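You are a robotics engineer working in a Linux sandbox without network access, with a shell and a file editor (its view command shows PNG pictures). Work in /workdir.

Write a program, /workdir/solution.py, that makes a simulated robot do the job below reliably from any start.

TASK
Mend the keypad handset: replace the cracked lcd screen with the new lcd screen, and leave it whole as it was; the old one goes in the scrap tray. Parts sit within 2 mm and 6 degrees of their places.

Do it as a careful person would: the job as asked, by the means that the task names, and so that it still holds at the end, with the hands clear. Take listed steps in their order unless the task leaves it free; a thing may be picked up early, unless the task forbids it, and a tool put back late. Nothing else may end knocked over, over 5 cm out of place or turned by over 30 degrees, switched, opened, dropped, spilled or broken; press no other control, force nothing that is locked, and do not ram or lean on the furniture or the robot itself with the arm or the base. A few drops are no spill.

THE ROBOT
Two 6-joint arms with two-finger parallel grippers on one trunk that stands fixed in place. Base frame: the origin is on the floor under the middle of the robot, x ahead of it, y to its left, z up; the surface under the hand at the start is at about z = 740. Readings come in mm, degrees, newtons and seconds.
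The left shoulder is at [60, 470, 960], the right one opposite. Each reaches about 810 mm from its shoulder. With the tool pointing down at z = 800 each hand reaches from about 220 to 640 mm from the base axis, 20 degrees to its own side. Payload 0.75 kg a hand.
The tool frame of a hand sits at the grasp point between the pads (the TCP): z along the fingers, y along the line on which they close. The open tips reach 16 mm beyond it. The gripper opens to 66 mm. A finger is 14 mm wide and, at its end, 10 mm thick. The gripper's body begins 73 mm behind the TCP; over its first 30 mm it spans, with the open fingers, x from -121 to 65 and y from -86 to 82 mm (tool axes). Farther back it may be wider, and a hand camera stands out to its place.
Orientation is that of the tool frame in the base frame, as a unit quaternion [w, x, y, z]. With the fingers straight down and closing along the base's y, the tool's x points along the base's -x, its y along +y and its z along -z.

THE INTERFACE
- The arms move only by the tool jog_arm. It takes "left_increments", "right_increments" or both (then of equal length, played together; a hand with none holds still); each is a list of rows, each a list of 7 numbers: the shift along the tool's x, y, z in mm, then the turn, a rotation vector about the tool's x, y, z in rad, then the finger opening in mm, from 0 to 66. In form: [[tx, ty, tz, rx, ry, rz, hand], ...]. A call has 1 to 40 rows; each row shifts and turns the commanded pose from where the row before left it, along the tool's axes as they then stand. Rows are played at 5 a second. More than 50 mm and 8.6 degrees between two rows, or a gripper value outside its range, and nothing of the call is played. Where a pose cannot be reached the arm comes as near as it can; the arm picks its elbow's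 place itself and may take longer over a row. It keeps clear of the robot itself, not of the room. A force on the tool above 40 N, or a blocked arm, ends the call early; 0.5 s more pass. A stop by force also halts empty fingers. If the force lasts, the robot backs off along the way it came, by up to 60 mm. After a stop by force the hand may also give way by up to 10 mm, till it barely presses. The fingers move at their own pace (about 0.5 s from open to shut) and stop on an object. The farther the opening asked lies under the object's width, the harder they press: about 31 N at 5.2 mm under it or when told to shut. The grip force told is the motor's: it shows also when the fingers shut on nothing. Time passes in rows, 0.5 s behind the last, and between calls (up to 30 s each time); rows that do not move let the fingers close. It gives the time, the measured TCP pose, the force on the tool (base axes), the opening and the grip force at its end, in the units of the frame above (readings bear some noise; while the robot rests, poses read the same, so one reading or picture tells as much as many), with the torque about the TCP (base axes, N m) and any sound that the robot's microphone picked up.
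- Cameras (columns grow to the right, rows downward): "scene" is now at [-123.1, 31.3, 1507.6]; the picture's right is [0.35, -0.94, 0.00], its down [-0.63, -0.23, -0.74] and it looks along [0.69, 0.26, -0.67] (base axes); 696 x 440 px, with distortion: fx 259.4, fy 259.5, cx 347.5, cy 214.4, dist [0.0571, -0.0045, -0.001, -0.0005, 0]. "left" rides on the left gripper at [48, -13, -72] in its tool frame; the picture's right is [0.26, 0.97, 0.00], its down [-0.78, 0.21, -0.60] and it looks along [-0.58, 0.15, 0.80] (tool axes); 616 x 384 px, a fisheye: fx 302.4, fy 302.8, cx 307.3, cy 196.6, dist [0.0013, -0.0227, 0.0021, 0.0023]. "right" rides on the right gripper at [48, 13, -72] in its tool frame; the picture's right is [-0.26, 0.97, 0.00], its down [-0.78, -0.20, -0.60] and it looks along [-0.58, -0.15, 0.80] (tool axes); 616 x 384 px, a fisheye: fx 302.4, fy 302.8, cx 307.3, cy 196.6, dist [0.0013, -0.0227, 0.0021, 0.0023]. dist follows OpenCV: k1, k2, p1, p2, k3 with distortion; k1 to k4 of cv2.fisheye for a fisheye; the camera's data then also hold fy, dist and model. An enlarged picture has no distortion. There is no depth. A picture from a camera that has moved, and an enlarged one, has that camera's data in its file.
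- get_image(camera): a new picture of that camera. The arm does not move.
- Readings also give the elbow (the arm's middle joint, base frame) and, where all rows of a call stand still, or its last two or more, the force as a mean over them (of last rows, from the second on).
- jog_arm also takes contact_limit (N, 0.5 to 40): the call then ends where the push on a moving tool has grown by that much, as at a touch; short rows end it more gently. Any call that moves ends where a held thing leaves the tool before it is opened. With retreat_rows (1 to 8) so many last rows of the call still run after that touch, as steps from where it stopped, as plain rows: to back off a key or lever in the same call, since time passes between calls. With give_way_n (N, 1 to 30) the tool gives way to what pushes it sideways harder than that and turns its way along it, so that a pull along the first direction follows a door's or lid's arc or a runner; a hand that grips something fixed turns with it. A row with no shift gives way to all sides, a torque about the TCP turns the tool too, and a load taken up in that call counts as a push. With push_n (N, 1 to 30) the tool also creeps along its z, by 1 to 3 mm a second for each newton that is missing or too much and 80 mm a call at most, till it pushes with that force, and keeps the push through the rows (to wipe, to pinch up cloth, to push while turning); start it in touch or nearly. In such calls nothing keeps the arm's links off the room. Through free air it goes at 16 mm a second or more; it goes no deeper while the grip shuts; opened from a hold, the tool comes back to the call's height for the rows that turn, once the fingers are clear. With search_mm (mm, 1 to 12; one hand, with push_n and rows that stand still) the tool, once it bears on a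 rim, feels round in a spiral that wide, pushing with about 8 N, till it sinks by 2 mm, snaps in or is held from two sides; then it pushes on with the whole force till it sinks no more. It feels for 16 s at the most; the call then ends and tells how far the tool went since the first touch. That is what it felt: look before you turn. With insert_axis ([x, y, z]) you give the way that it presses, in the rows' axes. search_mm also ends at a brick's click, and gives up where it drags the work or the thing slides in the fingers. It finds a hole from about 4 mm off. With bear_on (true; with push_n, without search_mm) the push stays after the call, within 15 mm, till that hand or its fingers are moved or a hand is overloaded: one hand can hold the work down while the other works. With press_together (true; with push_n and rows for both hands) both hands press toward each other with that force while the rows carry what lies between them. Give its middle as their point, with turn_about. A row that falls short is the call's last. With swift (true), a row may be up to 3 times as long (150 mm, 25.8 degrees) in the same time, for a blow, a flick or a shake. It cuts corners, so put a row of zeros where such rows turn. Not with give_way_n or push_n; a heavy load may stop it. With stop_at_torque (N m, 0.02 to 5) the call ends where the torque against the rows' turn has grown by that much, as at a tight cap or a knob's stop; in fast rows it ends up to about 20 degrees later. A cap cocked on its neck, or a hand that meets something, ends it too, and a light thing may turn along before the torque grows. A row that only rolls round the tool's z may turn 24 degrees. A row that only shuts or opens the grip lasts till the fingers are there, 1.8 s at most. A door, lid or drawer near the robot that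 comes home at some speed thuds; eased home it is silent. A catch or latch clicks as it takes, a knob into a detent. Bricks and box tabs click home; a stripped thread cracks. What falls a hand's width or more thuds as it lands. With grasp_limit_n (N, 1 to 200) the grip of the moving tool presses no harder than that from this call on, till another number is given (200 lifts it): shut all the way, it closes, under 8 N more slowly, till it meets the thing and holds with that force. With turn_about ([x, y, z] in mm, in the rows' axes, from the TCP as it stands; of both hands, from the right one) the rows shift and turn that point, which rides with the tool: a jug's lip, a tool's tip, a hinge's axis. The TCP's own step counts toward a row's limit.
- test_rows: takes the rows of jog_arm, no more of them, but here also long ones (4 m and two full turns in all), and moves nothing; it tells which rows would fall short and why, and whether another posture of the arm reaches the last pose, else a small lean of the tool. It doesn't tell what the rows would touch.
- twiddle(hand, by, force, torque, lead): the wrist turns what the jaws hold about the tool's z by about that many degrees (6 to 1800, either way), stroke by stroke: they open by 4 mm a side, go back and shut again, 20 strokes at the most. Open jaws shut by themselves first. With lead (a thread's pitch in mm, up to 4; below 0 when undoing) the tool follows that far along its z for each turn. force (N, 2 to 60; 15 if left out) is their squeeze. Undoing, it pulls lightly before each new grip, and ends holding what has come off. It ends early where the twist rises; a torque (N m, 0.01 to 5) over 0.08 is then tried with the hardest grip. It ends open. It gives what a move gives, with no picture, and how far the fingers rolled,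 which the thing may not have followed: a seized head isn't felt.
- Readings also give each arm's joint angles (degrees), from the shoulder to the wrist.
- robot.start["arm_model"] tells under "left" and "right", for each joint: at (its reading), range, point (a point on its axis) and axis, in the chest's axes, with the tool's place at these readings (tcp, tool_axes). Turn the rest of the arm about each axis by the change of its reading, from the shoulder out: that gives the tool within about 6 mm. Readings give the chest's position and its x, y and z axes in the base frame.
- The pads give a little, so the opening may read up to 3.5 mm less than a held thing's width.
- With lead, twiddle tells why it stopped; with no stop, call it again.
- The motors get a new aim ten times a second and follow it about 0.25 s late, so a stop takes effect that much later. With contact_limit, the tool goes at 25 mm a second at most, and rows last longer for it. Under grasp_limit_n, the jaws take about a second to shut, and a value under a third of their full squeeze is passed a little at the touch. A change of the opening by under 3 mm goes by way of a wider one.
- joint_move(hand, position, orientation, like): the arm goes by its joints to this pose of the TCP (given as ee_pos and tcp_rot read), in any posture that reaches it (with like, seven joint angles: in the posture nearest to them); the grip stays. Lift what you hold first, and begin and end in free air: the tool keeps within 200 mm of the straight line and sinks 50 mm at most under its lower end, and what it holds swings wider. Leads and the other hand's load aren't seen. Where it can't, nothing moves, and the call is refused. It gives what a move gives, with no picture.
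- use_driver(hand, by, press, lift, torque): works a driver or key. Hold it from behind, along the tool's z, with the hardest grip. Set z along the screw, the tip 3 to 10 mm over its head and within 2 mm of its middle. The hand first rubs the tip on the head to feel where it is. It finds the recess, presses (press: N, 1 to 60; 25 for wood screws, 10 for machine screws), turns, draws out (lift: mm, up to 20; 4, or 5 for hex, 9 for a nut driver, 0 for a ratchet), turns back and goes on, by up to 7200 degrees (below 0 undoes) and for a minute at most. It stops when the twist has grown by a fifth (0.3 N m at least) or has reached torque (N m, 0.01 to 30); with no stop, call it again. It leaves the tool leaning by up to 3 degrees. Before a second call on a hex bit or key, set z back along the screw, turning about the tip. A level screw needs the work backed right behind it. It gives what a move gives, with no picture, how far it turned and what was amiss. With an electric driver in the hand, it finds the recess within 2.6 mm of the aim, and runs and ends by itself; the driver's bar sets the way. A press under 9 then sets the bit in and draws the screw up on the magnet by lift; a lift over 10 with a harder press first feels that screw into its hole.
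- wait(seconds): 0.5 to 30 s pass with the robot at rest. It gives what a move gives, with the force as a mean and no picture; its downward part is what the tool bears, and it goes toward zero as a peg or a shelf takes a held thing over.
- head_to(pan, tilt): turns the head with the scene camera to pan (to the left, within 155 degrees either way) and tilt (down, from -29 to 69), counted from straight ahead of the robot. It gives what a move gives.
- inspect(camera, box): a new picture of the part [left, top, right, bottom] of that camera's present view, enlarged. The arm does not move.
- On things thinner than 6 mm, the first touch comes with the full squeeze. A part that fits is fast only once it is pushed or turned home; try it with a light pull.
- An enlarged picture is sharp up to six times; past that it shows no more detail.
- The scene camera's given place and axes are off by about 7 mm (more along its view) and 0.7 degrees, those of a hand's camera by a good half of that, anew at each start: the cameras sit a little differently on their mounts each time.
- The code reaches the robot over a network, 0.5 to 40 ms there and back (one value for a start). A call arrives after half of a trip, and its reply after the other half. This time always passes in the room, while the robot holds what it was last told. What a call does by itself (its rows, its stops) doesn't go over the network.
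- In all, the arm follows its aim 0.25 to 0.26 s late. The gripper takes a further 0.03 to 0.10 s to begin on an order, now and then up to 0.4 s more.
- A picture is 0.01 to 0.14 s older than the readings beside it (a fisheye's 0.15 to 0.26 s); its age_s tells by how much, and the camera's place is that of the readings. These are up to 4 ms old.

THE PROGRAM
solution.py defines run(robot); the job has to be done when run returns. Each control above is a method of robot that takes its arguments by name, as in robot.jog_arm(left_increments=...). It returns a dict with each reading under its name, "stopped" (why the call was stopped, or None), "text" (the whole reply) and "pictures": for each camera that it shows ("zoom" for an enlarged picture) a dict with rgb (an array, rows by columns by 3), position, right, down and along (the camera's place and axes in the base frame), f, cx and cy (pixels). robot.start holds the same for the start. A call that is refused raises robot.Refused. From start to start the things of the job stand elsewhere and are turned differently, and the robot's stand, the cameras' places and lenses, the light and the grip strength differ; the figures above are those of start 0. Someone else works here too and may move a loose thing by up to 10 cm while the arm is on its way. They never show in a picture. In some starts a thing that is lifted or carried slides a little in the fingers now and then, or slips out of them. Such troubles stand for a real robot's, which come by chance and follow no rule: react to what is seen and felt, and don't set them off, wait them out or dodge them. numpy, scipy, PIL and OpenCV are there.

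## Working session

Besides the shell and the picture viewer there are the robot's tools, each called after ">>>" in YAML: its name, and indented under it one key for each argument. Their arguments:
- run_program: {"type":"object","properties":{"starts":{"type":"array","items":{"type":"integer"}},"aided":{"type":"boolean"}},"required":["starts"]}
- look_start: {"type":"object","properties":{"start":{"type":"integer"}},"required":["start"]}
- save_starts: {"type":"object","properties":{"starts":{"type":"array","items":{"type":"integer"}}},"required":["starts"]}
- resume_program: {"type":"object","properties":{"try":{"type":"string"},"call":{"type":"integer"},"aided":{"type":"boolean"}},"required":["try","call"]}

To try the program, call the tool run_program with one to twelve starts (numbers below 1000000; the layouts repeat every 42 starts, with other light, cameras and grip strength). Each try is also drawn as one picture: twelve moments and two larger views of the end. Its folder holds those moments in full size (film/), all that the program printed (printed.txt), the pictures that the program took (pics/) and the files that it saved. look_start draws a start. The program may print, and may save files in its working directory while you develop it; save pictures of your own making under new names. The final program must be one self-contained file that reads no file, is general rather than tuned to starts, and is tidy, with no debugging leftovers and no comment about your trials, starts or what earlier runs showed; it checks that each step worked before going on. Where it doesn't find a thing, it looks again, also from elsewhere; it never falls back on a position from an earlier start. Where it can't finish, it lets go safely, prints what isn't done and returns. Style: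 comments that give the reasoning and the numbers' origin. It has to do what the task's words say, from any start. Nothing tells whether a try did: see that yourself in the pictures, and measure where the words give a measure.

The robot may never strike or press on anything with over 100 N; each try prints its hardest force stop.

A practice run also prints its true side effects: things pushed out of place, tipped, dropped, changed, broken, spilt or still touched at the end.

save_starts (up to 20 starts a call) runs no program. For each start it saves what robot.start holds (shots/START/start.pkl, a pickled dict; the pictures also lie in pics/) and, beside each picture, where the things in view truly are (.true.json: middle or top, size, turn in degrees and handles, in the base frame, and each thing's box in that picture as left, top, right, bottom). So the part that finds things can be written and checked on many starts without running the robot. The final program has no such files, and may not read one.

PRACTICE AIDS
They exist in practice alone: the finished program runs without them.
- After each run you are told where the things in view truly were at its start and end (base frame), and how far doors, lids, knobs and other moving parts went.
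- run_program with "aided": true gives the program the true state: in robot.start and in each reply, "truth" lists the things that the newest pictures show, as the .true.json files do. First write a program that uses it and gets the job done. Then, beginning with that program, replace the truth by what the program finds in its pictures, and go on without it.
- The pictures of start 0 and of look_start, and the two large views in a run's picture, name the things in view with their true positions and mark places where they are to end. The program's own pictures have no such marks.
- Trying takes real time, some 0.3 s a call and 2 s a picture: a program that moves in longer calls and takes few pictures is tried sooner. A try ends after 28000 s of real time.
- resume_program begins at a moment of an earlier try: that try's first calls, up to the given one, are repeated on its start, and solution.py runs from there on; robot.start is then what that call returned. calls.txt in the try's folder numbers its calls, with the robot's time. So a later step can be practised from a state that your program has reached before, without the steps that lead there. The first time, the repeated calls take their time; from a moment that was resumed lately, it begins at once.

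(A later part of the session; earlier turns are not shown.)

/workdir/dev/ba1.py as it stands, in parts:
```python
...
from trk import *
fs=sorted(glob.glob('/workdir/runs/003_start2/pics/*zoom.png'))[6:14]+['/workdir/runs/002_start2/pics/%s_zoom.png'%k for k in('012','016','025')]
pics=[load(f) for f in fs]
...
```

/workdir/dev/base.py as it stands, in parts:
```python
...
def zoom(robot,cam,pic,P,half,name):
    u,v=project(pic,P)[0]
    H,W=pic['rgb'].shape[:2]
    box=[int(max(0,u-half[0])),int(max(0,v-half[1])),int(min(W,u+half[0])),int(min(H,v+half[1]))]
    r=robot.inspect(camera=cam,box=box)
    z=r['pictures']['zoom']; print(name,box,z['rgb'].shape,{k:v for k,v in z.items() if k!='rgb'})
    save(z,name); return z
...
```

>>> run_program:
  starts: [30,31,32,33,34,35,36,37,38,39,40,41]
  aided: false

```text
start 30: the program ran to its end; ended at 415 s after 243 calls; force stops 0; side effects: none; picture: runs/057_start30/film.png
truly, at the start (base frame, mm): new lcd screen middle [280.0, -234.0, 755.0], turned -99.0 degrees; keypad phone middle [365.0, -100.0, 767.0], turned -90.0 degrees; keypad middle [337.0, -100.0, 774.0], turned -90.0 degrees; screen bezel middle [389.0, -100.0, 773.0], turned -90.0 degrees; phone front middle [365.0, -100.0, 772.0], turned -90.0 degrees; cracked lcd screen middle [389.0, -100.0, 772.0], turned -90.0 degrees; scrap top [328.0, 87.0, 744.0], turned -80.0 degrees; scrap tray middle [328.0, 87.0, 751.0], turned -80.0 degrees; phone holder middle [365.0, -100.0, 753.0], turned -90.0 degrees; spare screen board middle [319.0, -268.0, 750.0], turned -99.0 degrees; pressure plate middle [465.0, -583.0, 757.0], turned -90.0 degrees; replacement screen middle [305.0, -583.0, 754.0], turned -90.0 degrees;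 keypad phone leaflet middle [667.0, -84.0, 873.0], turned -75.0 degrees; phone board middle [385.0, -675.0, 746.0], turned -90.0 degrees; foam pad middle [465.0, -675.0, 755.0], turned -90.0 degrees; purple phone middle [305.0, -675.0, 757.0], turned -90.0 degrees
truly, at the end (base frame, mm): new lcd screen middle [389.0, -100.0, 772.0], turned -90.0 degrees; keypad phone middle [365.0, -100.0, 767.0], turned -90.0 degrees; keypad middle [337.0, -100.0, 774.0], turned -90.0 degrees; screen bezel middle [389.0, -100.0, 773.0], turned -90.0 degrees; phone front middle [365.0, -100.0, 772.0], turned -90.0 degrees; cracked lcd screen middle [328.0, 88.0, 746.0], turned -23.0 degrees; scrap top [328.0, 87.0, 744.0], turned -80.0 degrees; spare screen board middle [319.0, -268.0, 750.0], turned -99.0 degrees; folded blue t-shirt middle [405.0, 496.0, 769.0], turned -89.0 degrees; folded blue t-shirt middle [411.0, 488.0, 749.0], turned -91.0 degrees; phone holder middle [365.0, -100.0, 753.0], turned -90.0 degrees; replacement screen middle [305.0, -583.0, 754.0], turned -90.0 degrees; scrap tray middle [328.0, 87.0, 751.0], turned -80.0 degrees; pressure plate middle [465.0, -583.0, 757.0], turned -90.0 degrees; purple phone middle [305.0, -675.0, 757.0], turned -90.0 degrees; phone board middle [385.0, -675.0, 746.0], turned -90.0 degrees
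Trying again, because the right arm was stopped: stopped in row 11 (right hand): the held thing left the tool; the commanded pose is now the measured one.
Done: the new screen is in, bezel and front are latched, and the cracked screen lies in the tray.

start 31: the program ran to its end; ended at 326 s after 186 calls; force stops 0; side effects: none; picture: runs/057_start31/film.png
truly, at the start (base frame, mm): new lcd screen middle [336.0, -234.0, 755.0], turned -81.0 degrees; keypad phone middle [415.0, -50.0, 767.0], turned -90.0 degrees; keypad middle [387.0, -50.0, 774.0], turned -90.0 degrees; phone front middle [415.0, -50.0, 772.0], turned -90.0 degrees; cracked lcd screen middle [439.0, -50.0, 772.0], turned -90.0 degrees; scrap top [361.0, 141.0, 744.0], turned -62.0 degrees; scrap tray middle [361.0, 141.0, 751.0], turned -62.0 degrees; phone holder middle [415.0, -50.0, 753.0], turned -90.0 degrees; spare screen board middle [384.0, -255.0, 750.0], turned -81.0 degrees; replacement screen middle [355.0, -533.0, 754.0], turned -90.0 degrees; pressure plate middle [515.0, -533.0, 757.0], turned -90.0 degrees; keypad phone leaflet middle [761.0, 7.0, 873.0], turned -82.0 degrees
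truly, at the end (base frame, mm): new lcd screen middle [439.0, -50.0, 772.0], turned -90.0 degrees; keypad phone middle [415.0, -50.0, 767.0], turned -90.0 degrees; keypad middle [387.0, -50.0, 774.0], turned -90.0 degrees; screen bezel middle [439.0, -50.0, 773.0], turned -90.0 degrees; phone front middle [415.0, -50.0, 772.0], turned -90.0 degrees; cracked lcd screen middle [359.0, 142.0, 746.0], turned -25.0 degrees; scrap top [361.0, 141.0, 744.0], turned -62.0 degrees; spare screen board middle [384.0, -255.0, 750.0], turned -81.0 degrees; replacement screen middle [355.0, -533.0, 754.0], turned -90.0 degrees; scrap tray middle [361.0, 141.0, 751.0], turned -62.0 degrees; folded blue t-shirt middle [455.0, 546.0, 769.0], turned -89.0 degrees; folded blue t-shirt middle [461.0, 538.0, 749.0], turned -91.0 degrees; pressure plate middle [515.0, -533.0, 757.0], turned -90.0 degrees; purple phone middle [355.0, -625.0, 757.0], turned -90.0 degrees; phone holder middle [415.0, -50.0, 753.0], turned -90.0 degrees; phone board middle [435.0, -625.0, 746.0], turned -90.0 degrees
Done: the new screen is in, bezel and front are latched, and the cracked screen lies in the tray.

start 32: the program ran to its end; ended at 325 s after 183 calls; force stops 0; side effects: none; picture: runs/057_start32/film.png
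truly, at the start (base frame, mm): new lcd screen middle [496.0, -243.0, 755.0], turned -71.0 degrees; keypad middle [437.0, -100.0, 774.0], turned -90.0 degrees; phone front middle [465.0, -100.0, 772.0], turned -90.0 degrees; cracked lcd screen middle [489.0, -100.0, 772.0], turned -90.0 degrees; scrap top [472.0, 62.0, 744.0], turned -83.0 degrees; phone holder middle [465.0, -100.0, 753.0], turned -90.0 degrees; spare screen board middle [547.0, -255.0, 750.0], turned -71.0 degrees; scrap tray middle [472.0, 62.0, 751.0], turned -83.0 degrees; replacement screen middle [405.0, -583.0, 754.0], turned -90.0 degrees
truly, at the end (base frame, mm): new lcd screen middle [489.0, -100.0, 772.0], turned -90.0 degrees; keypad phone middle [465.0, -100.0, 767.0], turned -90.0 degrees; keypad middle [437.0, -100.0, 774.0], turned -90.0 degrees; screen bezel middle [489.0, -100.0, 773.0], turned -90.0 degrees; phone front middle [465.0, -100.0, 772.0], turned -90.0 degrees; cracked lcd screen middle [475.0, 62.0, 746.0], turned -41.0 degrees; scrap top [472.0, 62.0, 744.0], turned -83.0 degrees; folded blue t-shirt middle [505.0, 496.0, 769.0], turned -89.0 degrees; folded blue t-shirt middle [511.0, 488.0, 749.0], turned -91.0 degrees; spare screen board middle [547.0, -255.0, 750.0], turned -71.0 degrees; replacement screen middle [405.0, -583.0, 754.0], turned -90.0 degrees; phone holder middle [465.0, -100.0, 753.0], turned -90.0 degrees; scrap tray middle [472.0, 62.0, 751.0], turned -83.0 degrees; purple phone middle [405.0, -675.0, 757.0], turned -90.0 degrees; pressure plate middle [565.0, -583.0, 757.0], turned -90.0 degrees
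Done: the new screen is in, bezel and front are latched, and the cracked screen lies in the tray.

start 33: the program ran to its end; ended at 349 s after 199 calls; force stops 0; side effects: none; picture: runs/057_start33/film.png
truly, at the start (base frame, mm): new lcd screen middle [410.0, -247.0, 755.0], turned -66.0 degrees; keypad phone middle [415.0, -50.0, 767.0], turned -90.0 degrees; keypad middle [387.0, -50.0, 774.0], turned -90.0 degrees; phone front middle [415.0, -50.0, 772.0], turned -90.0 degrees; cracked lcd screen middle [439.0, -50.0, 772.0], turned -90.0 degrees; scrap top [460.0, 145.0, 744.0], turned -76.0 degrees; spare screen board middle [462.0, -255.0, 750.0], turned -66.0 degrees; scrap tray middle [460.0, 145.0, 751.0], turned -76.0 degrees; phone holder middle [415.0, -50.0, 753.0], turned -90.0 degrees; replacement screen middle [355.0, -533.0, 754.0], turned -90.0 degrees; pressure plate middle [515.0, -533.0, 757.0], turned -90.0 degrees; purple phone middle [355.0, -625.0, 757.0], turned -90.0 degrees
truly, at the end (base frame, mm): new lcd screen middle [439.0, -50.0, 772.0], turned -90.0 degrees; keypad phone middle [415.0, -50.0, 767.0], turned -90.0 degrees; keypad middle [387.0, -50.0, 774.0], turned -90.0 degrees; screen bezel middle [439.0, -50.0, 773.0], turned -90.0 degrees; phone front middle [415.0, -50.0, 772.0], turned -90.0 degrees; cracked lcd screen middle [463.0, 136.0, 746.0], turned -39.0 degrees; scrap top [460.0, 145.0, 744.0], turned -76.0 degrees; spare screen board middle [462.0, -255.0, 750.0], turned -66.0 degrees; replacement screen middle [355.0, -533.0, 754.0], turned -90.0 degrees; folded blue t-shirt middle [455.0, 546.0, 769.0], turned -89.0 degrees; scrap tray middle [460.0, 145.0, 751.0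], turned -76.0 degrees; folded blue t-shirt middle [461.0, 538.0, 749.0], turned -91.0 degrees; pressure plate middle [515.0, -533.0, 757.0], turned -90.0 degrees; purple phone middle [355.0, -625.0, 757.0], turned -90.0 degrees; phone holder middle [415.0, -50.0, 753.0], turned -90.0 degrees; phone board middle [435.0, -625.0, 746.0], turned -90.0 degrees
Done: the new screen is in, bezel and front are latched, and the cracked screen lies in the tray.

start 34: the program ran to its end; ended at 331 s after 191 calls; force stops 0; side effects: none; picture: runs/057_start34/film.png
truly, at the start (base frame, mm): new lcd screen middle [323.0, -185.0, 755.0], turned -80.0 degrees; keypad middle [387.0, -50.0, 774.0], turned -90.0 degrees; phone front middle [415.0, -50.0, 772.0], turned -90.0 degrees; cracked lcd screen middle [439.0, -50.0, 772.0], turned -90.0 degrees; scrap top [356.0, 139.0, 744.0], turned -57.0 degrees; spare screen board middle [371.0, -204.0, 750.0], turned -80.0 degrees; phone holder middle [415.0, -50.0, 753.0], turned -90.0 degrees; scrap tray middle [356.0, 139.0, 751.0], turned -57.0 degrees; keypad phone leaflet middle [671.0, -177.0, 873.0], turned -74.0 degrees
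truly, at the end (base frame, mm): new lcd screen middle [439.0, -50.0, 772.0], turned -90.0 degrees; keypad phone middle [415.0, -50.0, 767.0], turned -90.0 degrees; keypad middle [387.0, -50.0, 774.0], turned -90.0 degrees; screen bezel middle [439.0, -50.0, 773.0], turned -90.0 degrees; phone front middle [415.0, -50.0, 772.0], turned -90.0 degrees; cracked lcd screen middle [353.0, 138.0, 746.0], turned -25.0 degrees; scrap top [356.0, 139.0, 744.0], turned -57.0 degrees; spare screen board middle [371.0, -205.0, 750.0], turned -80.0 degrees; scrap tray middle [356.0, 139.0, 751.0], turned -57.0 degrees; replacement screen middle [355.0, -533.0, 754.0], turned -90.0 degrees; folded blue t-shirt middle [455.0, 546.0, 769.0], turned -89.0 degrees; folded blue t-shirt middle [461.0, 538.0, 749.0], turned -91.0 degrees; pressure plate middle [515.0, -533.0, 757.0], turned -90.0 degrees; purple phone middle [355.0, -625.0, 757.0], turned -90.0 degrees; phone holder middle [415.0, -50.0, 753.0], turned -90.0 degrees; phone board middle [435.0, -625.0, 746.0], turned -90.0 degrees
Done: the new screen is in, bezel and front are latched, and the cracked screen lies in the tray.

start 35: the program ran to its end; ended at 337 s after 200 calls; force stops 0; side effects: none; picture: runs/057_start35/film.png
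truly, at the start (base frame, mm): new lcd screen middle [363.0, -212.0, 755.0], turned -105.0 degrees; keypad phone middle [365.0, -100.0, 767.0], turned -90.0 degrees; keypad middle [337.0, -100.0, 774.0], turned -90.0 degrees; screen bezel middle [389.0, -100.0, 773.0], turned -90.0 degrees; phone front middle [365.0, -100.0, 772.0], turned -90.0 degrees; cracked lcd screen middle [389.0, -100.0, 772.0], turned -90.0 degrees; scrap top [325.0, 23.0, 744.0], turned -92.0 degrees; scrap tray middle [325.0, 23.0, 751.0], turned -92.0 degrees; phone holder middle [365.0, -100.0, 753.0], turned -90.0 degrees; spare screen board middle [398.0, -250.0, 750.0], turned -105.0 degrees; keypad phone leaflet middle [677.0, 19.0, 873.0], turned -105.0 degrees; pressure plate middle [465.0, -583.0, 757.0], turned -90.0 degrees; replacement screen middle [305.0, -583.0, 754.0], turned -90.0 degrees; foam pad middle [465.0, -675.0, 755.0], turned -90.0 degrees; phone board middle [385.0, -675.0, 746.0], turned -90.0 degrees; purple phone middle [305.0, -675.0, 757.0], turned -90.0 degrees
truly, at the end (base frame, mm): new lcd screen middle [389.0, -100.0, 772.0], turned -90.0 degrees; keypad phone middle [365.0, -100.0, 767.0], turned -90.0 degrees; keypad middle [337.0, -100.0, 774.0], turned -90.0 degrees; screen bezel middle [389.0, -100.0, 773.0], turned -90.0 degrees; phone front middle [365.0, -100.0, 772.0], turned -90.0 degrees; cracked lcd screen middle [324.0, 23.0, 746.0], turned -26.0 degrees; scrap top [325.0, 24.0, 744.0], turned -92.0 degrees; spare screen board middle [398.0, -250.0, 750.0], turned -105.0 degrees; folded blue t-shirt middle [405.0, 496.0, 769.0], turned -89.0 degrees; folded blue t-shirt middle [411.0, 488.0, 749.0], turned -91.0 degrees; phone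 holder middle [365.0, -100.0, 753.0], turned -90.0 degrees; replacement screen middle [305.0, -583.0, 754.0], turned -90.0 degrees; pressure plate middle [465.0, -583.0, 757.0], turned -90.0 degrees; scrap tray middle [325.0, 24.0, 751.0], turned -92.0 degrees; purple phone middle [305.0, -675.0, 757.0], turned -90.0 degrees; phone board middle [385.0, -675.0, 746.0], turned -90.0 degrees
Done: the new screen is in, bezel and front are latched, and the cracked screen lies in the tray.

start 36: the program ran to its end; ended at 479 s after 264 calls; force stops 0; side effects: none; picture: runs/057_start36/film.png
truly, at the start (base frame, mm): new lcd screen middle [391.0, -64.0, 755.0], turned -88.0 degrees; keypad phone middle [415.0, 50.0, 767.0], turned -90.0 degrees; keypad middle [387.0, 50.0, 774.0], turned -90.0 degrees; phone front middle [415.0, 50.0, 772.0], turned -90.0 degrees; cracked lcd screen middle [439.0, 50.0, 772.0], turned -90.0 degrees; scrap top [384.0, 221.0, 744.0], turned -67.0 degrees; spare screen board middle [436.0, -90.0, 750.0], turned -88.0 degrees; phone holder middle [415.0, 50.0, 753.0], turned -90.0 degrees; scrap tray middle [384.0, 221.0, 751.0], turned -67.0 degrees; replacement screen middle [355.0, -433.0, 754.0], turned -90.0 degrees; keypad phone leaflet middle [710.0, 87.0, 873.0], turned -69.0 degrees; pressure plate middle [515.0, -433.0, 757.0], turned -90.0 degrees
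truly, at the end (base frame, mm): new lcd screen middle [439.0, 50.0, 772.0], turned -90.0 degrees; keypad phone middle [415.0, 50.0, 767.0], turned -90.0 degrees; keypad middle [387.0, 50.0, 774.0], turned -90.0 degrees; screen bezel middle [439.0, 50.0, 773.0], turned -91.0 degrees; phone front middle [415.0, 50.0, 772.0], turned -90.0 degrees; cracked lcd screen middle [385.0, 221.0, 746.0], turned -129.0 degrees; scrap top [384.0, 221.0, 744.0], turned -67.0 degrees; replacement screen middle [355.0, -433.0, 754.0], turned -90.0 degrees; scrap tray middle [384.0, 221.0, 751.0], turned -67.0 degrees; purple phone middle [355.0, -525.0, 757.0], turned -90.0 degrees; pressure plate middle [515.0, -433.0, 757.0], turned -90.0 degrees; phone board middle [435.0, -525.0, 746.0], turned -90.0 degrees; spare screen board middle [436.0, -91.0, 750.0], turned -88.0 degrees; foam pad middle [515.0, -525.0, 755.0], turned -90.0 degrees; bed pad middle [355.0, -617.0, 755.0], turned -90.0 degrees; phone holder middle [415.0, 50.0, 753.0], turned -90.0 degrees
Trying again, because the bezel is no longer where it was.
Done: the new screen is in, bezel and front are latched, and the cracked screen lies in the tray.

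start 37: the program ran to its end; ended at 448 s after 274 calls; force stops 0; side effects: none; picture: runs/057_start37/film.png
truly, at the start (base frame, mm): new lcd screen middle [480.0, -219.0, 755.0], turned -84.0 degrees; keypad middle [487.0, -100.0, 774.0], turned -90.0 degrees; phone front middle [515.0, -100.0, 772.0], turned -90.0 degrees; cracked lcd screen middle [539.0, -100.0, 772.0], turned -90.0 degrees; scrap top [455.0, 52.0, 744.0], turned -59.0 degrees; scrap tray middle [455.0, 52.0, 751.0], turned -59.0 degrees; spare screen board middle [527.0, -242.0, 750.0], turned -84.0 degrees; phone holder middle [515.0, -100.0, 753.0], turned -90.0 degrees; replacement screen middle [455.0, -583.0, 754.0], turned -90.0 degrees
truly, at the end (base frame, mm): new lcd screen middle [539.0, -100.0, 772.0], turned -90.0 degrees; keypad phone middle [515.0, -100.0, 767.0], turned -90.0 degrees; keypad middle [487.0, -100.0, 774.0], turned -90.0 degrees; screen bezel middle [539.0, -100.0, 773.0], turned -90.0 degrees; phone front middle [515.0, -100.0, 772.0], turned -90.0 degrees; cracked lcd screen middle [450.0, 51.0, 746.0], turned -36.0 degrees; scrap top [455.0, 52.0, 744.0], turned -59.0 degrees; spare screen board middle [527.0, -242.0, 750.0], turned -84.0 degrees; folded blue t-shirt middle [555.0, 496.0, 769.0], turned -89.0 degrees; folded blue t-shirt middle [561.0, 488.0, 749.0], turned -91.0 degrees; replacement screen middle [455.0, -583.0, 754.0], turned -90.0 degrees; phone holder middle [515.0, -100.0, 753.0], turned -90.0 degrees; scrap tray middle [455.0, 52.0, 751.0], turned -59.0 degrees
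Trying again, because the new screen is not fast in its seat.
Trying again, because the bezel is not fast in its seat.
Done: the new screen is in, bezel and front are latched, and the cracked screen lies in the tray.

start 38: the program ran to its end; ended at 367 s after 211 calls; force stops 0; side effects: none; picture: runs/057_start38/film.png
truly, at the start (base frame, mm): new lcd screen middle [440.0, -227.0, 755.0], turned -96.0 degrees; keypad middle [437.0, -100.0, 774.0], turned -90.0 degrees; phone front middle [465.0, -100.0, 772.0], turned -90.0 degrees; cracked lcd screen middle [489.0, -100.0, 772.0], turned -90.0 degrees; scrap top [472.0, 97.0, 744.0], turned -102.0 degrees; spare screen board middle [481.0, -259.0, 750.0], turned -96.0 degrees; phone holder middle [465.0, -100.0, 753.0], turned -90.0 degrees; scrap tray middle [472.0, 97.0, 751.0], turned -102.0 degrees; keypad phone leaflet middle [749.0, -184.0, 873.0], turned -80.0 degrees; replacement screen middle [405.0, -583.0, 754.0], turned -90.0 degrees
truly, at the end (base frame, mm): new lcd screen middle [489.0, -100.0, 772.0], turned -90.0 degrees; keypad phone middle [465.0, -100.0, 767.0], turned -90.0 degrees; keypad middle [437.0, -100.0, 774.0], turned -90.0 degrees; screen bezel middle [489.0, -100.0, 773.0], turned -90.0 degrees; phone front middle [465.0, -100.0, 772.0], turned -90.0 degrees; cracked lcd screen middle [471.0, 94.0, 746.0], turned -38.0 degrees; scrap top [472.0, 97.0, 744.0], turned -102.0 degrees; spare screen board middle [481.0, -259.0, 750.0], turned -96.0 degrees; folded blue t-shirt middle [505.0, 496.0, 769.0], turned -89.0 degrees; folded blue t-shirt middle [511.0, 488.0, 749.0], turned -91.0 degrees; replacement screen middle [405.0, -583.0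, 754.0], turned -90.0 degrees; phone holder middle [465.0, -100.0, 753.0], turned -90.0 degrees; scrap tray middle [472.0, 97.0, 751.0], turned -102.0 degrees; purple phone middle [405.0, -675.0, 757.0], turned -90.0 degrees; pressure plate middle [565.0, -583.0, 757.0], turned -90.0 degrees
Trying again, because the right arm was stopped: stopped in row 7 (right hand): the held thing left the tool; the commanded pose is now the measured one.
Done: the new screen is in, bezel and front are latched, and the cracked screen lies in the tray.

start 39: the program ran to its end; ended at 345 s after 201 calls; force stops 0; side effects: none; picture: runs/057_start39/film.png
truly, at the start (base frame, mm): new lcd screen middle [328.0, -317.0, 755.0], turned -81.0 degrees; keypad phone middle [365.0, -150.0, 767.0], turned -90.0 degrees; keypad middle [337.0, -150.0, 774.0], turned -90.0 degrees; phone front middle [365.0, -150.0, 772.0], turned -90.0 degrees; cracked lcd screen middle [389.0, -150.0, 772.0], turned -90.0 degrees; scrap top [388.0, -22.0, 744.0], turned -69.0 degrees; spare screen board middle [376.0, -338.0, 750.0], turned -81.0 degrees; scrap tray middle [388.0, -22.0, 751.0], turned -69.0 degrees; phone holder middle [365.0, -150.0, 753.0], turned -90.0 degrees; keypad phone leaflet middle [668.0, -159.0, 873.0], turned -103.0 degrees; replacement screen middle [305.0, -633.0, 754.0], turned -90.0 degrees; pressure plate middle [465.0, -633.0, 757.0], turned -90.0 degrees
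truly, at the end (base frame, mm): new lcd screen middle [389.0, -150.0, 772.0], turned -90.0 degrees; keypad phone middle [365.0, -150.0, 767.0], turned -90.0 degrees; keypad middle [337.0, -150.0, 774.0], turned -90.0 degrees; screen bezel middle [389.0, -150.0, 773.0], turned -90.0 degrees; phone front middle [365.0, -150.0, 772.0], turned -90.0 degrees; cracked lcd screen middle [384.0, -23.0, 746.0], turned -32.0 degrees; scrap top [388.0, -22.0, 744.0], turned -69.0 degrees; spare screen board middle [376.0, -338.0, 750.0], turned -81.0 degrees; folded blue t-shirt middle [405.0, 446.0, 769.0], turned -89.0 degrees; folded blue t-shirt middle [411.0, 438.0, 749.0], turned -91.0 degrees; phone holder middle [365.0, -150.0, 753.0], turned -90.0 degrees; replacement screen middle [305.0, -633.0, 754.0], turned -90.0 degrees; scrap tray middle [388.0, -22.0, 751.0], turned -69.0 degrees; pressure plate middle [465.0, -633.0, 757.0], turned -90.0 degrees; keypad phone leaflet middle [668.0, -159.0, 873.0], turned -103.0 degrees
Done: the new screen is in, bezel and front are latched, and the cracked screen lies in the tray.

start 40: the program ran to its end; ended at 415 s after 241 calls; force stops 0; side effects: none; picture: runs/057_start40/film.png
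truly, at the start (base frame, mm): new lcd screen middle [299.0, -132.0, 755.0], turned -78.0 degrees; keypad phone middle [365.0, 0.0, 767.0], turned -90.0 degrees; keypad middle [337.0, 0.0, 774.0], turned -90.0 degrees; phone front middle [365.0, 0.0, 772.0], turned -90.0 degrees; cracked lcd screen middle [389.0, 0.0, 772.0], turned -90.0 degrees; scrap top [351.0, 162.0, 744.0], turned -72.0 degrees; spare screen board middle [348.0, -150.0, 750.0], turned -78.0 degrees; phone holder middle [365.0, 0.0, 753.0], turned -90.0 degrees; keypad phone leaflet middle [631.0, -81.0, 873.0], turned -102.0 degrees; scrap tray middle [351.0, 162.0, 751.0], turned -72.0 degrees; pressure plate middle [465.0, -483.0, 757.0], turned -90.0 degrees; replacement screen middle [305.0, -483.0, 754.0], turned -90.0 degrees
truly, at the end (base frame, mm): new lcd screen middle [389.0, 0.0, 772.0], turned -90.0 degrees; keypad phone middle [365.0, 0.0, 767.0], turned -90.0 degrees; keypad middle [337.0, 0.0, 774.0], turned -90.0 degrees; screen bezel middle [389.0, 0.0, 773.0], turned -90.0 degrees; phone front middle [365.0, 0.0, 772.0], turned -90.0 degrees; cracked lcd screen middle [349.0, 159.0, 746.0], turned -46.0 degrees; scrap top [348.0, 159.0, 744.0], turned -72.0 degrees; replacement screen middle [305.0, -483.0, 754.0], turned -90.0 degrees; scrap tray middle [348.0, 159.0, 751.0], turned -72.0 degrees; spare screen board middle [348.0, -150.0, 750.0], turned -78.0 degrees; pressure plate middle [465.0, -483.0, 757.0], turned -90.0 degrees; purple phone middle [305.0, -575.0, 757.0], turned -90.0 degrees; phone board middle [385.0, -575.0, 746.0], turned -90.0 degrees; folded blue t-shirt middle [405.0, 596.0, 769.0], turned -89.0 degrees; folded blue t-shirt middle [411.0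, 588.0, 749.0], turned -91.0 degrees; foam pad middle [465.0, -575.0, 755.0], turned -90.0 degrees
Trying again, because the left arm was stopped: stopped in row 5 (left hand): the held thing left the tool; the commanded pose is now the measured one.
Done: the new screen is in, bezel and front are latched, and the cracked screen lies in the tray.

start 41: the program ran to its end; ended at 325 s after 188 calls; force stops 0; side effects: none; picture: runs/057_start41/film.png
truly, at the start (base frame, mm): new lcd screen middle [351.0, -243.0, 755.0], turned -84.0 degrees; keypad middle [337.0, -100.0, 774.0], turned -90.0 degrees; phone front middle [365.0, -100.0, 772.0], turned -90.0 degrees; cracked lcd screen middle [389.0, -100.0, 772.0], turned -90.0 degrees; scrap top [303.0, 84.0, 744.0], turned -107.0 degrees; scrap tray middle [303.0, 84.0, 751.0], turned -107.0 degrees; phone holder middle [365.0, -100.0, 753.0], turned -90.0 degrees; spare screen board middle [398.0, -266.0, 750.0], turned -84.0 degrees; keypad phone leaflet middle [743.0, -10.0, 873.0], turned -89.0 degrees; replacement screen middle [305.0, -583.0, 754.0], turned -90.0 degrees
truly, at the end (base frame, mm): new lcd screen middle [389.0, -100.0, 772.0], turned -90.0 degrees; keypad phone middle [365.0, -100.0, 767.0], turned -90.0 degrees; keypad middle [337.0, -100.0, 774.0], turned -90.0 degrees; screen bezel middle [389.0, -100.0, 773.0], turned -90.0 degrees; phone front middle [365.0, -100.0, 772.0], turned -90.0 degrees; cracked lcd screen middle [307.0, 83.0, 746.0], turned -30.0 degrees; scrap top [305.0, 84.0, 744.0], turned -108.0 degrees; spare screen board middle [398.0, -266.0, 750.0], turned -84.0 degrees; folded blue t-shirt middle [405.0, 496.0, 769.0],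 turned -89.0 degrees; folded blue t-shirt middle [411.0, 488.0, 749.0], turned -91.0 degrees; phone holder middle [365.0, -100.0, 753.0], turned -90.0 degrees; replacement screen middle [305.0, -583.0, 754.0], turned -90.0 degrees; scrap tray middle [305.0, 84.0, 751.0], turned -108.0 degrees; pressure plate middle [465.0, -583.0, 757.0], turned -90.0 degrees; purple phone middle [305.0, -675.0, 757.0], turned -90.0 degrees; phone board middle [385.0, -675.0, 746.0], turned -90.0 degrees
Done: the new screen is in, bezel and front are latched, and the cracked screen lies in the tray.
```

View /workdir/runs/057_start36/film.png

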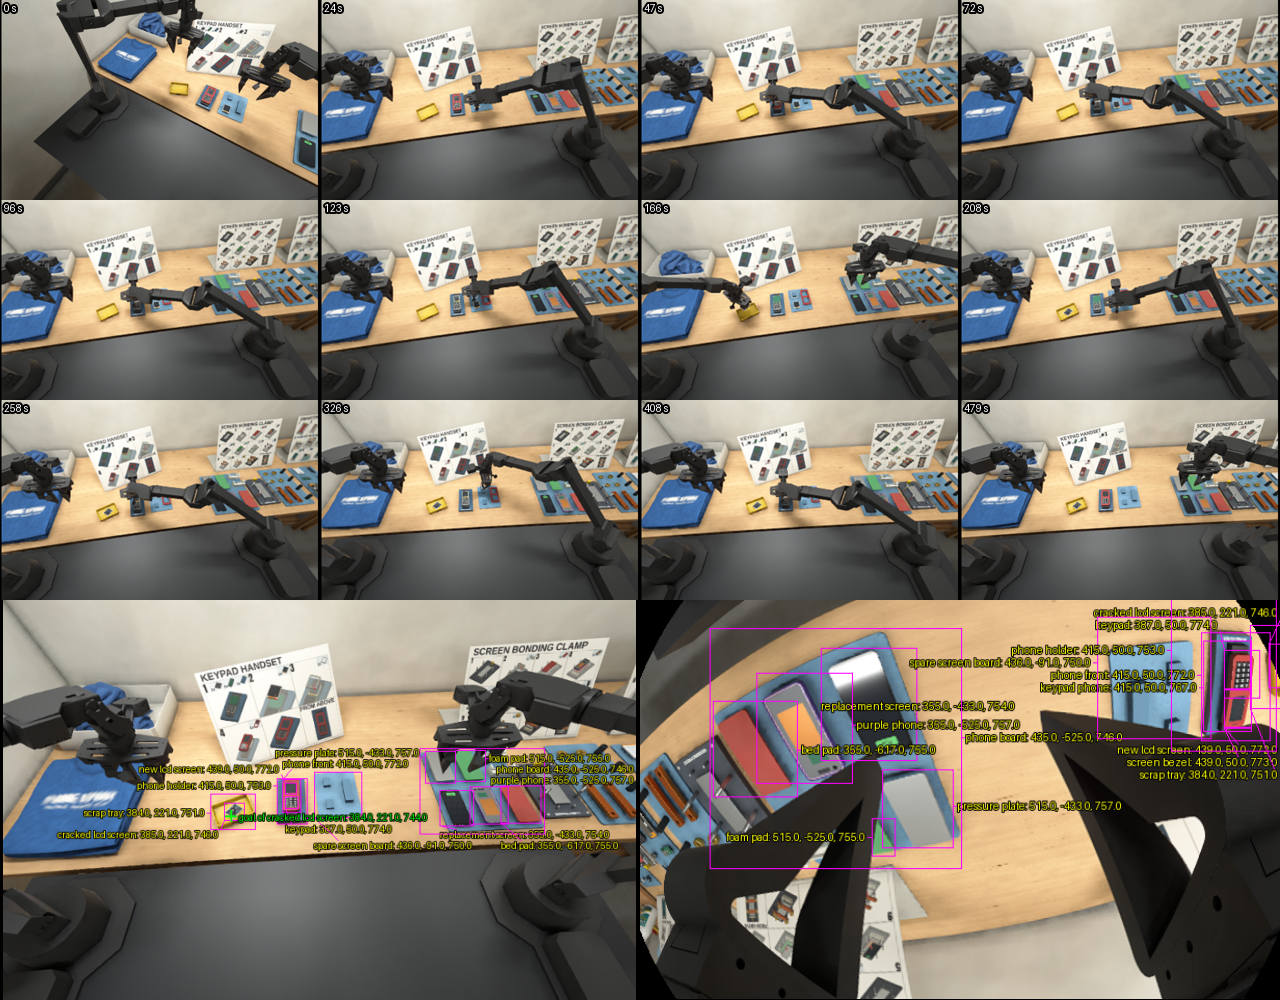

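View /workdir/runs/057_start37/film.png

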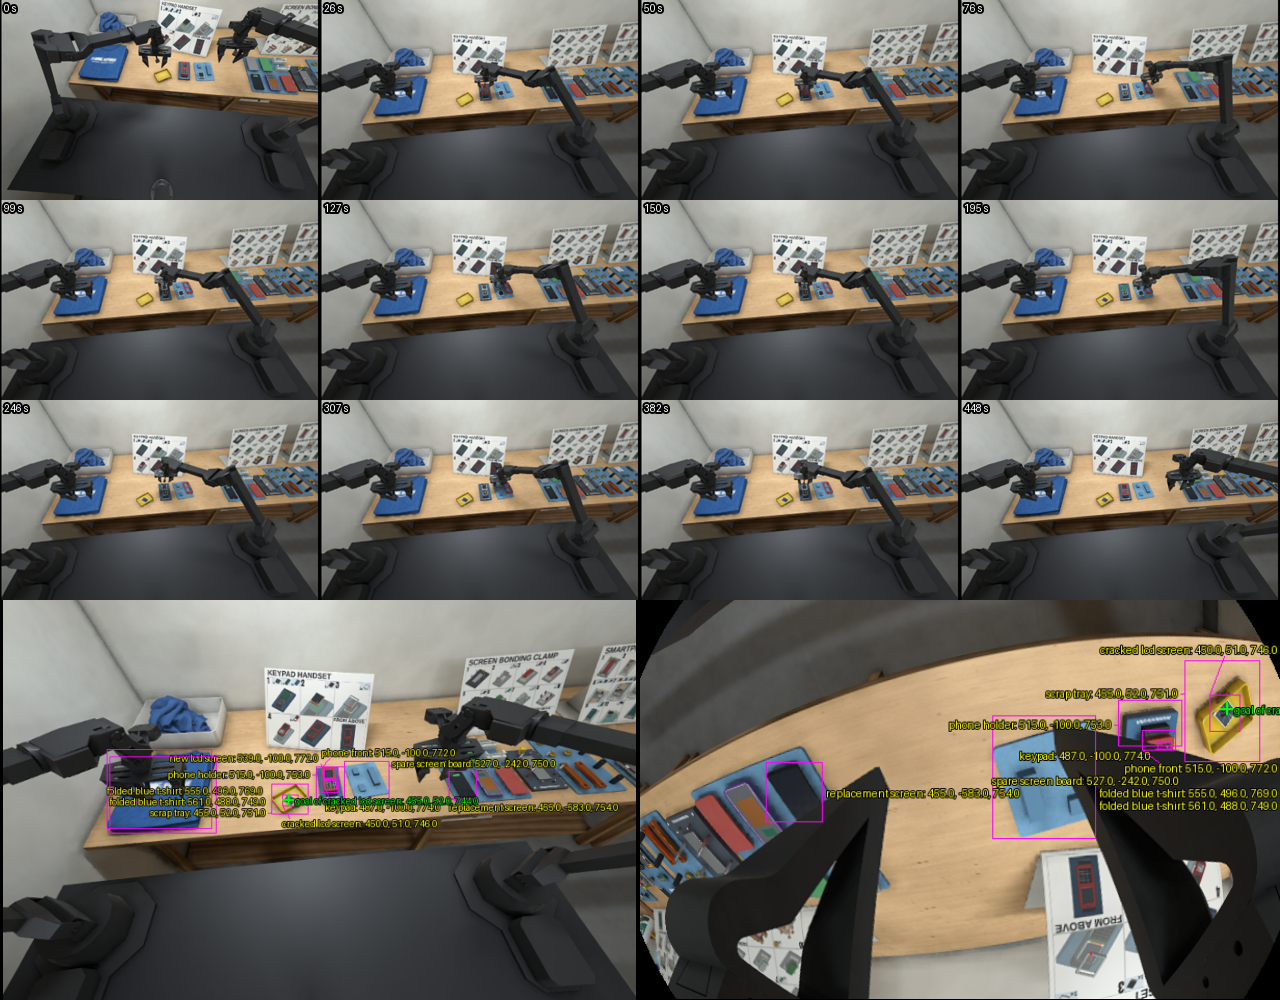

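```bash
cd /workdir/runs; for s in 056_start2{0..9} 057_start{30..41}; do cmp $s/solution.py ../solution.py; echo -n "$s $(ls $s/pics | grep -c png); "; done; echo; ls 057_start36/pics | grep png | tr '\n' ' '; echo; ls 057_start37/pics | grep png | tail -5
```

```text
056_start20 71; 056_start21 55; 056_start22 52; 056_start23 59; 056_start24 81; 056_start25 59; 056_start26 63; 056_start27 71; 056_start28 72; 056_start29 61; 057_start30 74; 057_start31 56; 057_start32 55; 057_start33 61; 057_start34 56; 057_start35 61; 057_start36 76; 057_start37 82; 057_start38 61; 057_start39 61; 057_start40 69; 057_start41 56; 
000_left.png 000_right.png 000_scene.png 007_zoom.png 009_zoom.png 012_zoom.png 015_zoom.png 017_zoom.png 020_zoom.png 022_zoom.png 026_zoom.png 030_zoom.png 033_zoom.png 042_zoom.png 051_zoom.png 055_zoom.png 058_zoom.png 065_zoom.png 068_zoom.png 070_zoom.png 073_zoom.png 075_zoom.png 076_zoom.png 084_zoom.png 094_zoom.png 100_zoom.png 102_zoom.png 105_zoom.png 107_zoom.png 111_zoom.png 114_zoom.png 123_zoom.png 132_zoom.png 138_zoom.png 142_zoom.png 148_zoom.png 150_zoom.png 152_zoom.png 155_zoom.png 157_zoom.png 165_zoom.png 171_zoom.png 173_zoom.png 177_zoom.png 182_zoom.png 184_zoom.png 187_zoom.png 191_zoom.png 199_zoom.png 202_zoom.png 204_zoom.png 208_zoom.png 211_zoom.png 213_zoom.png 222_zoom.png 233_zoom.png 236_zoom.png 241_zoom.png 243_zoom.png 251_zoom.png 254_zoom.png 256_zoom.png 259_zoom.png 262_zoom.png 265_zoom.png 270_zoom.png 272_zoom.png 275_zoom.png 280_zoom.png 282_zoom.png 284_zoom.png 291_zoom.png 295_zoom.png 297_zoom.png 300_zoom.png 304_zoom.png 
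294_zoom.png
300_zoom.png
305_zoom.png
308_zoom.png
312_zoom.png
```

```bash
cd /workdir/runs; python3 - <<'E'
import glob, cv2, numpy as np
runs=[f'056_start{s}' for s in range(20,30)]+[f'057_start{s}' for s in range(30,42)]
def tile(p,label,w=300,h=230):
    im=cv2.imread(p); s=min(w/im.shape[1],h/im.shape[0]); im=cv2.resize(im,None,fx=s,fy=s,interpolation=cv2.INTER_AREA)
    t=np.zeros((h,w,3),np.uint8); t[:im.shape[0],:im.shape[1]]=im
    cv2.putText(t,label,(4,16),0,0.55,(0,255,255),2); return t
def sheet(ts,n):
    while len(ts)%n: ts.append(np.zeros_like(ts[0]))
    return np.vstack([np.hstack(ts[i:i+n]) for i in range(0,len(ts),n)])
cv2.imwrite('/workdir/dev/final_ends.png',sheet([tile(sorted(glob.glob(r+'/pics/*zoom.png'))[-1],r[-2:]) for r in runs],5))
ps=[p for p in sorted(glob.glob('057_start36/pics/*zoom.png')) if 94<=int(p.split('/')[-1][:3])<=107 or 187<=int(p.split('/')[-1][:3])<=256]
cv2.imwrite('/workdir/dev/final_36.png',sheet([tile(p,p.split('/')[-1][:3]) for p in ps],5))
E
cmp /workdir/solution.py 057_start41/solution.py && echo same
```

```text
same
```

View /workdir/dev/final_ends.png

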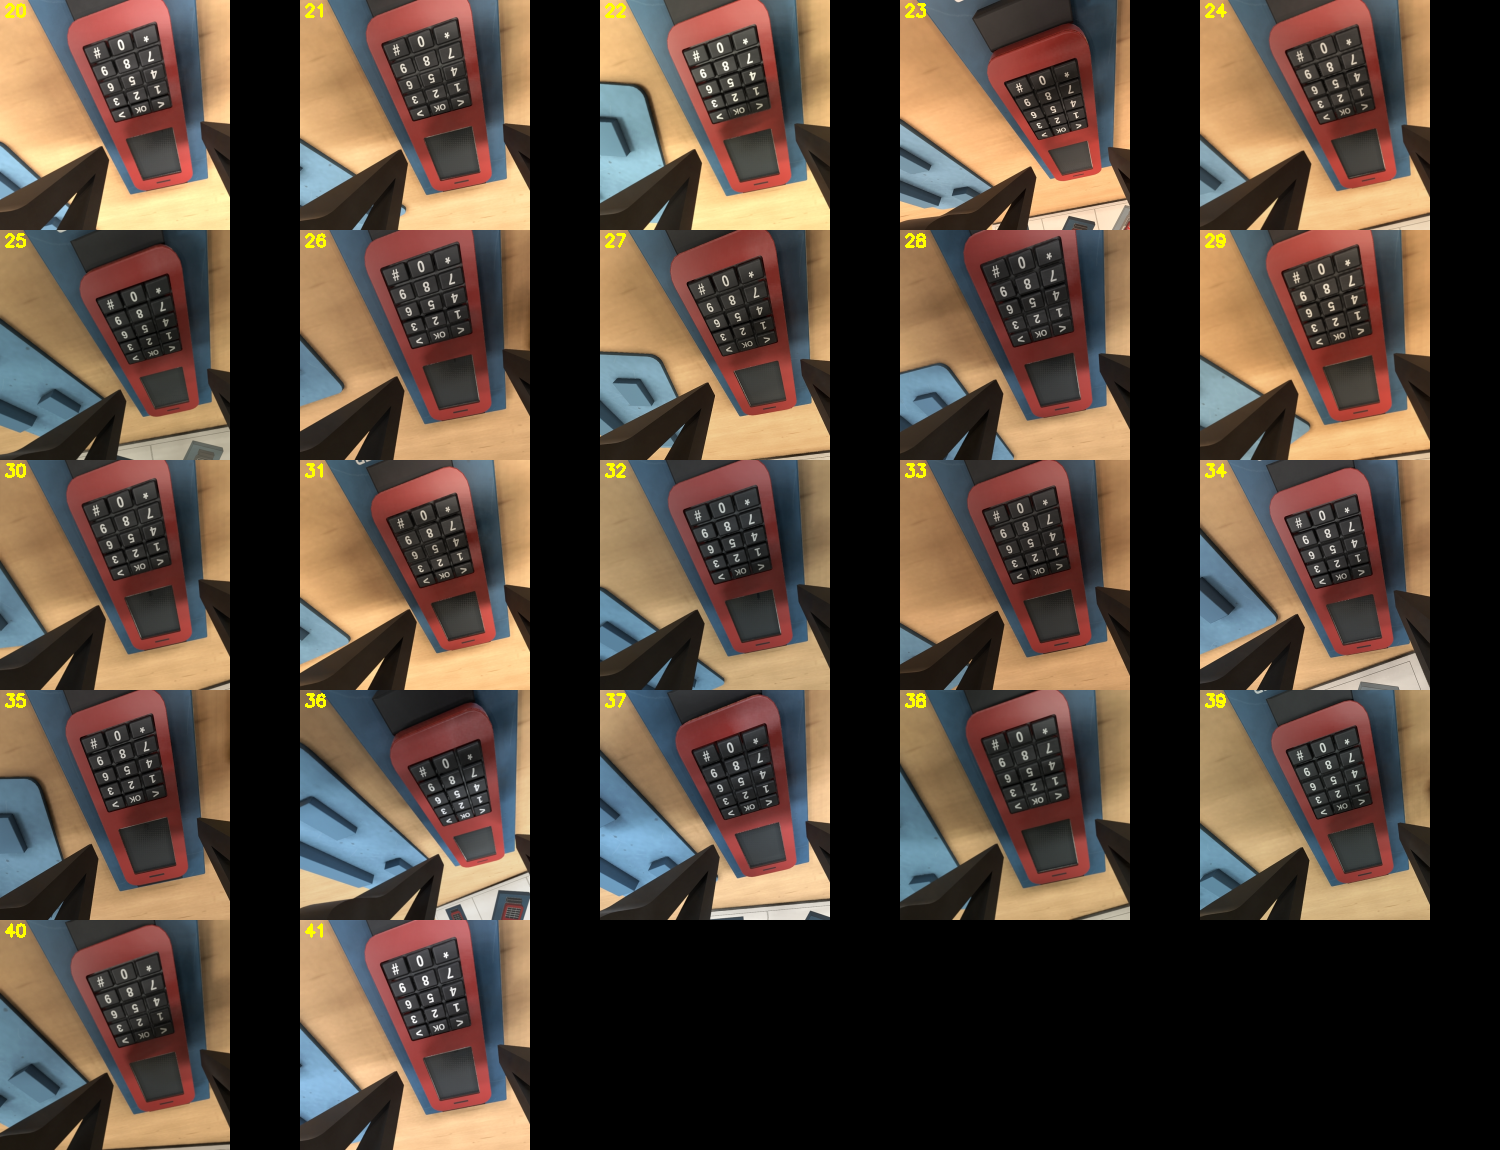

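View /workdir/dev/final_36.png

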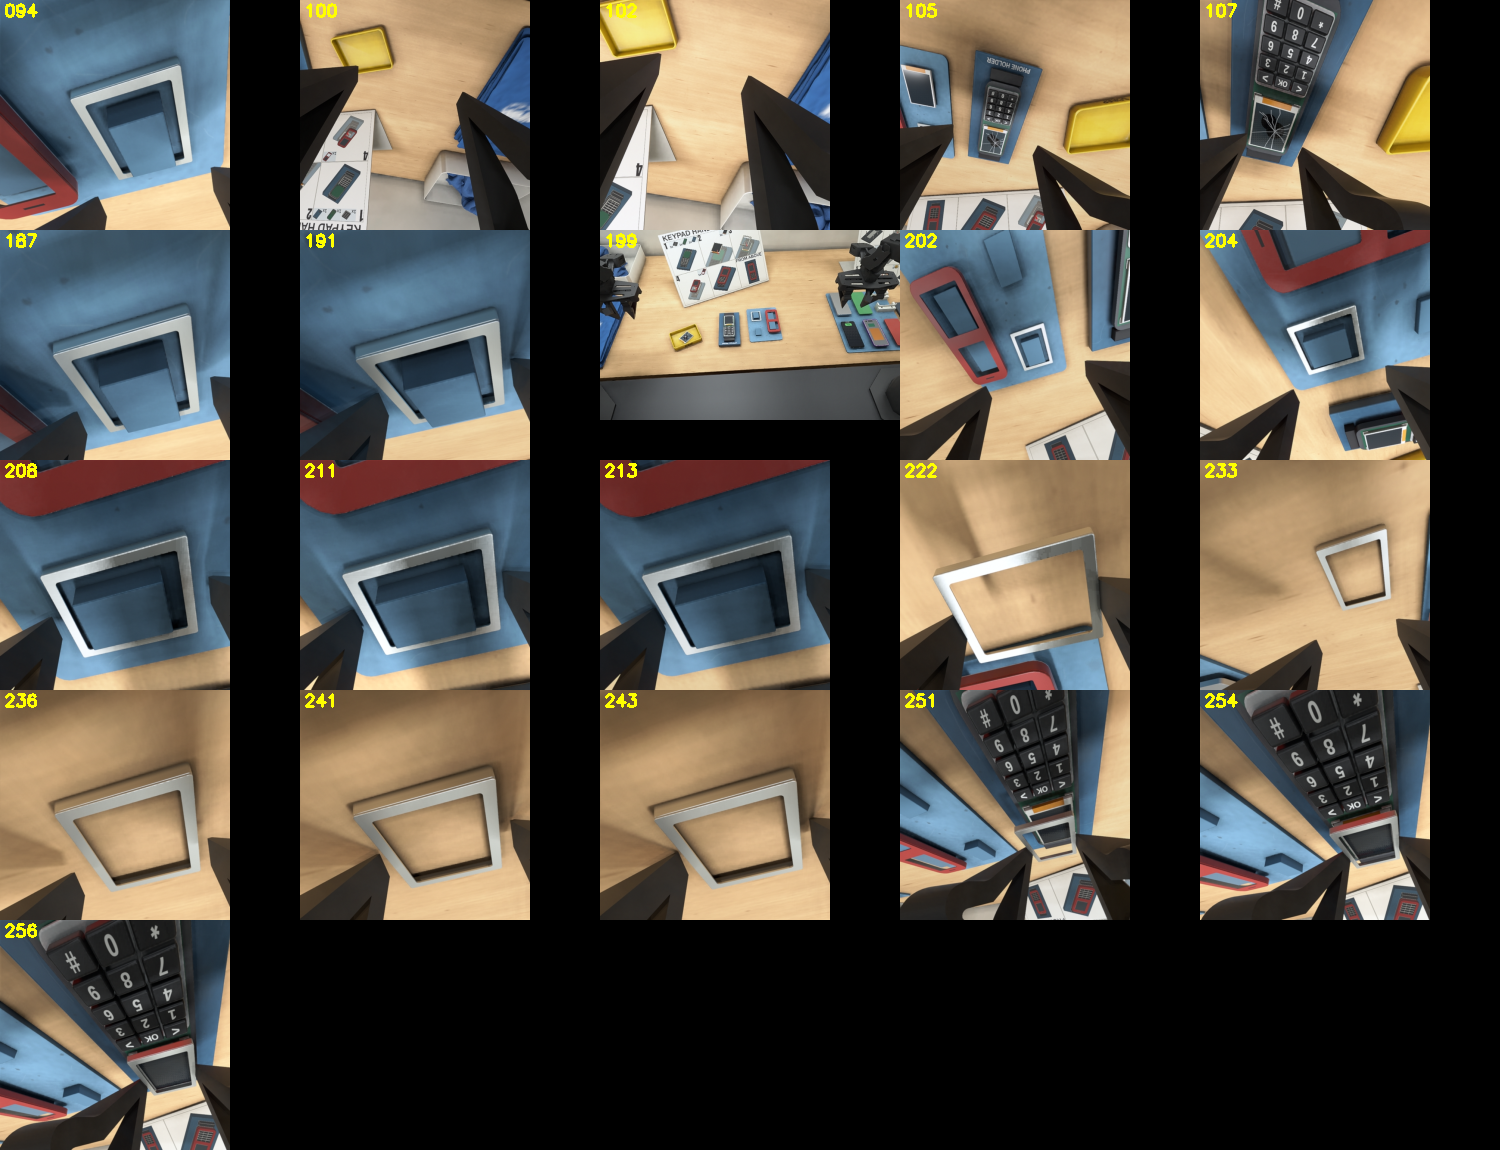

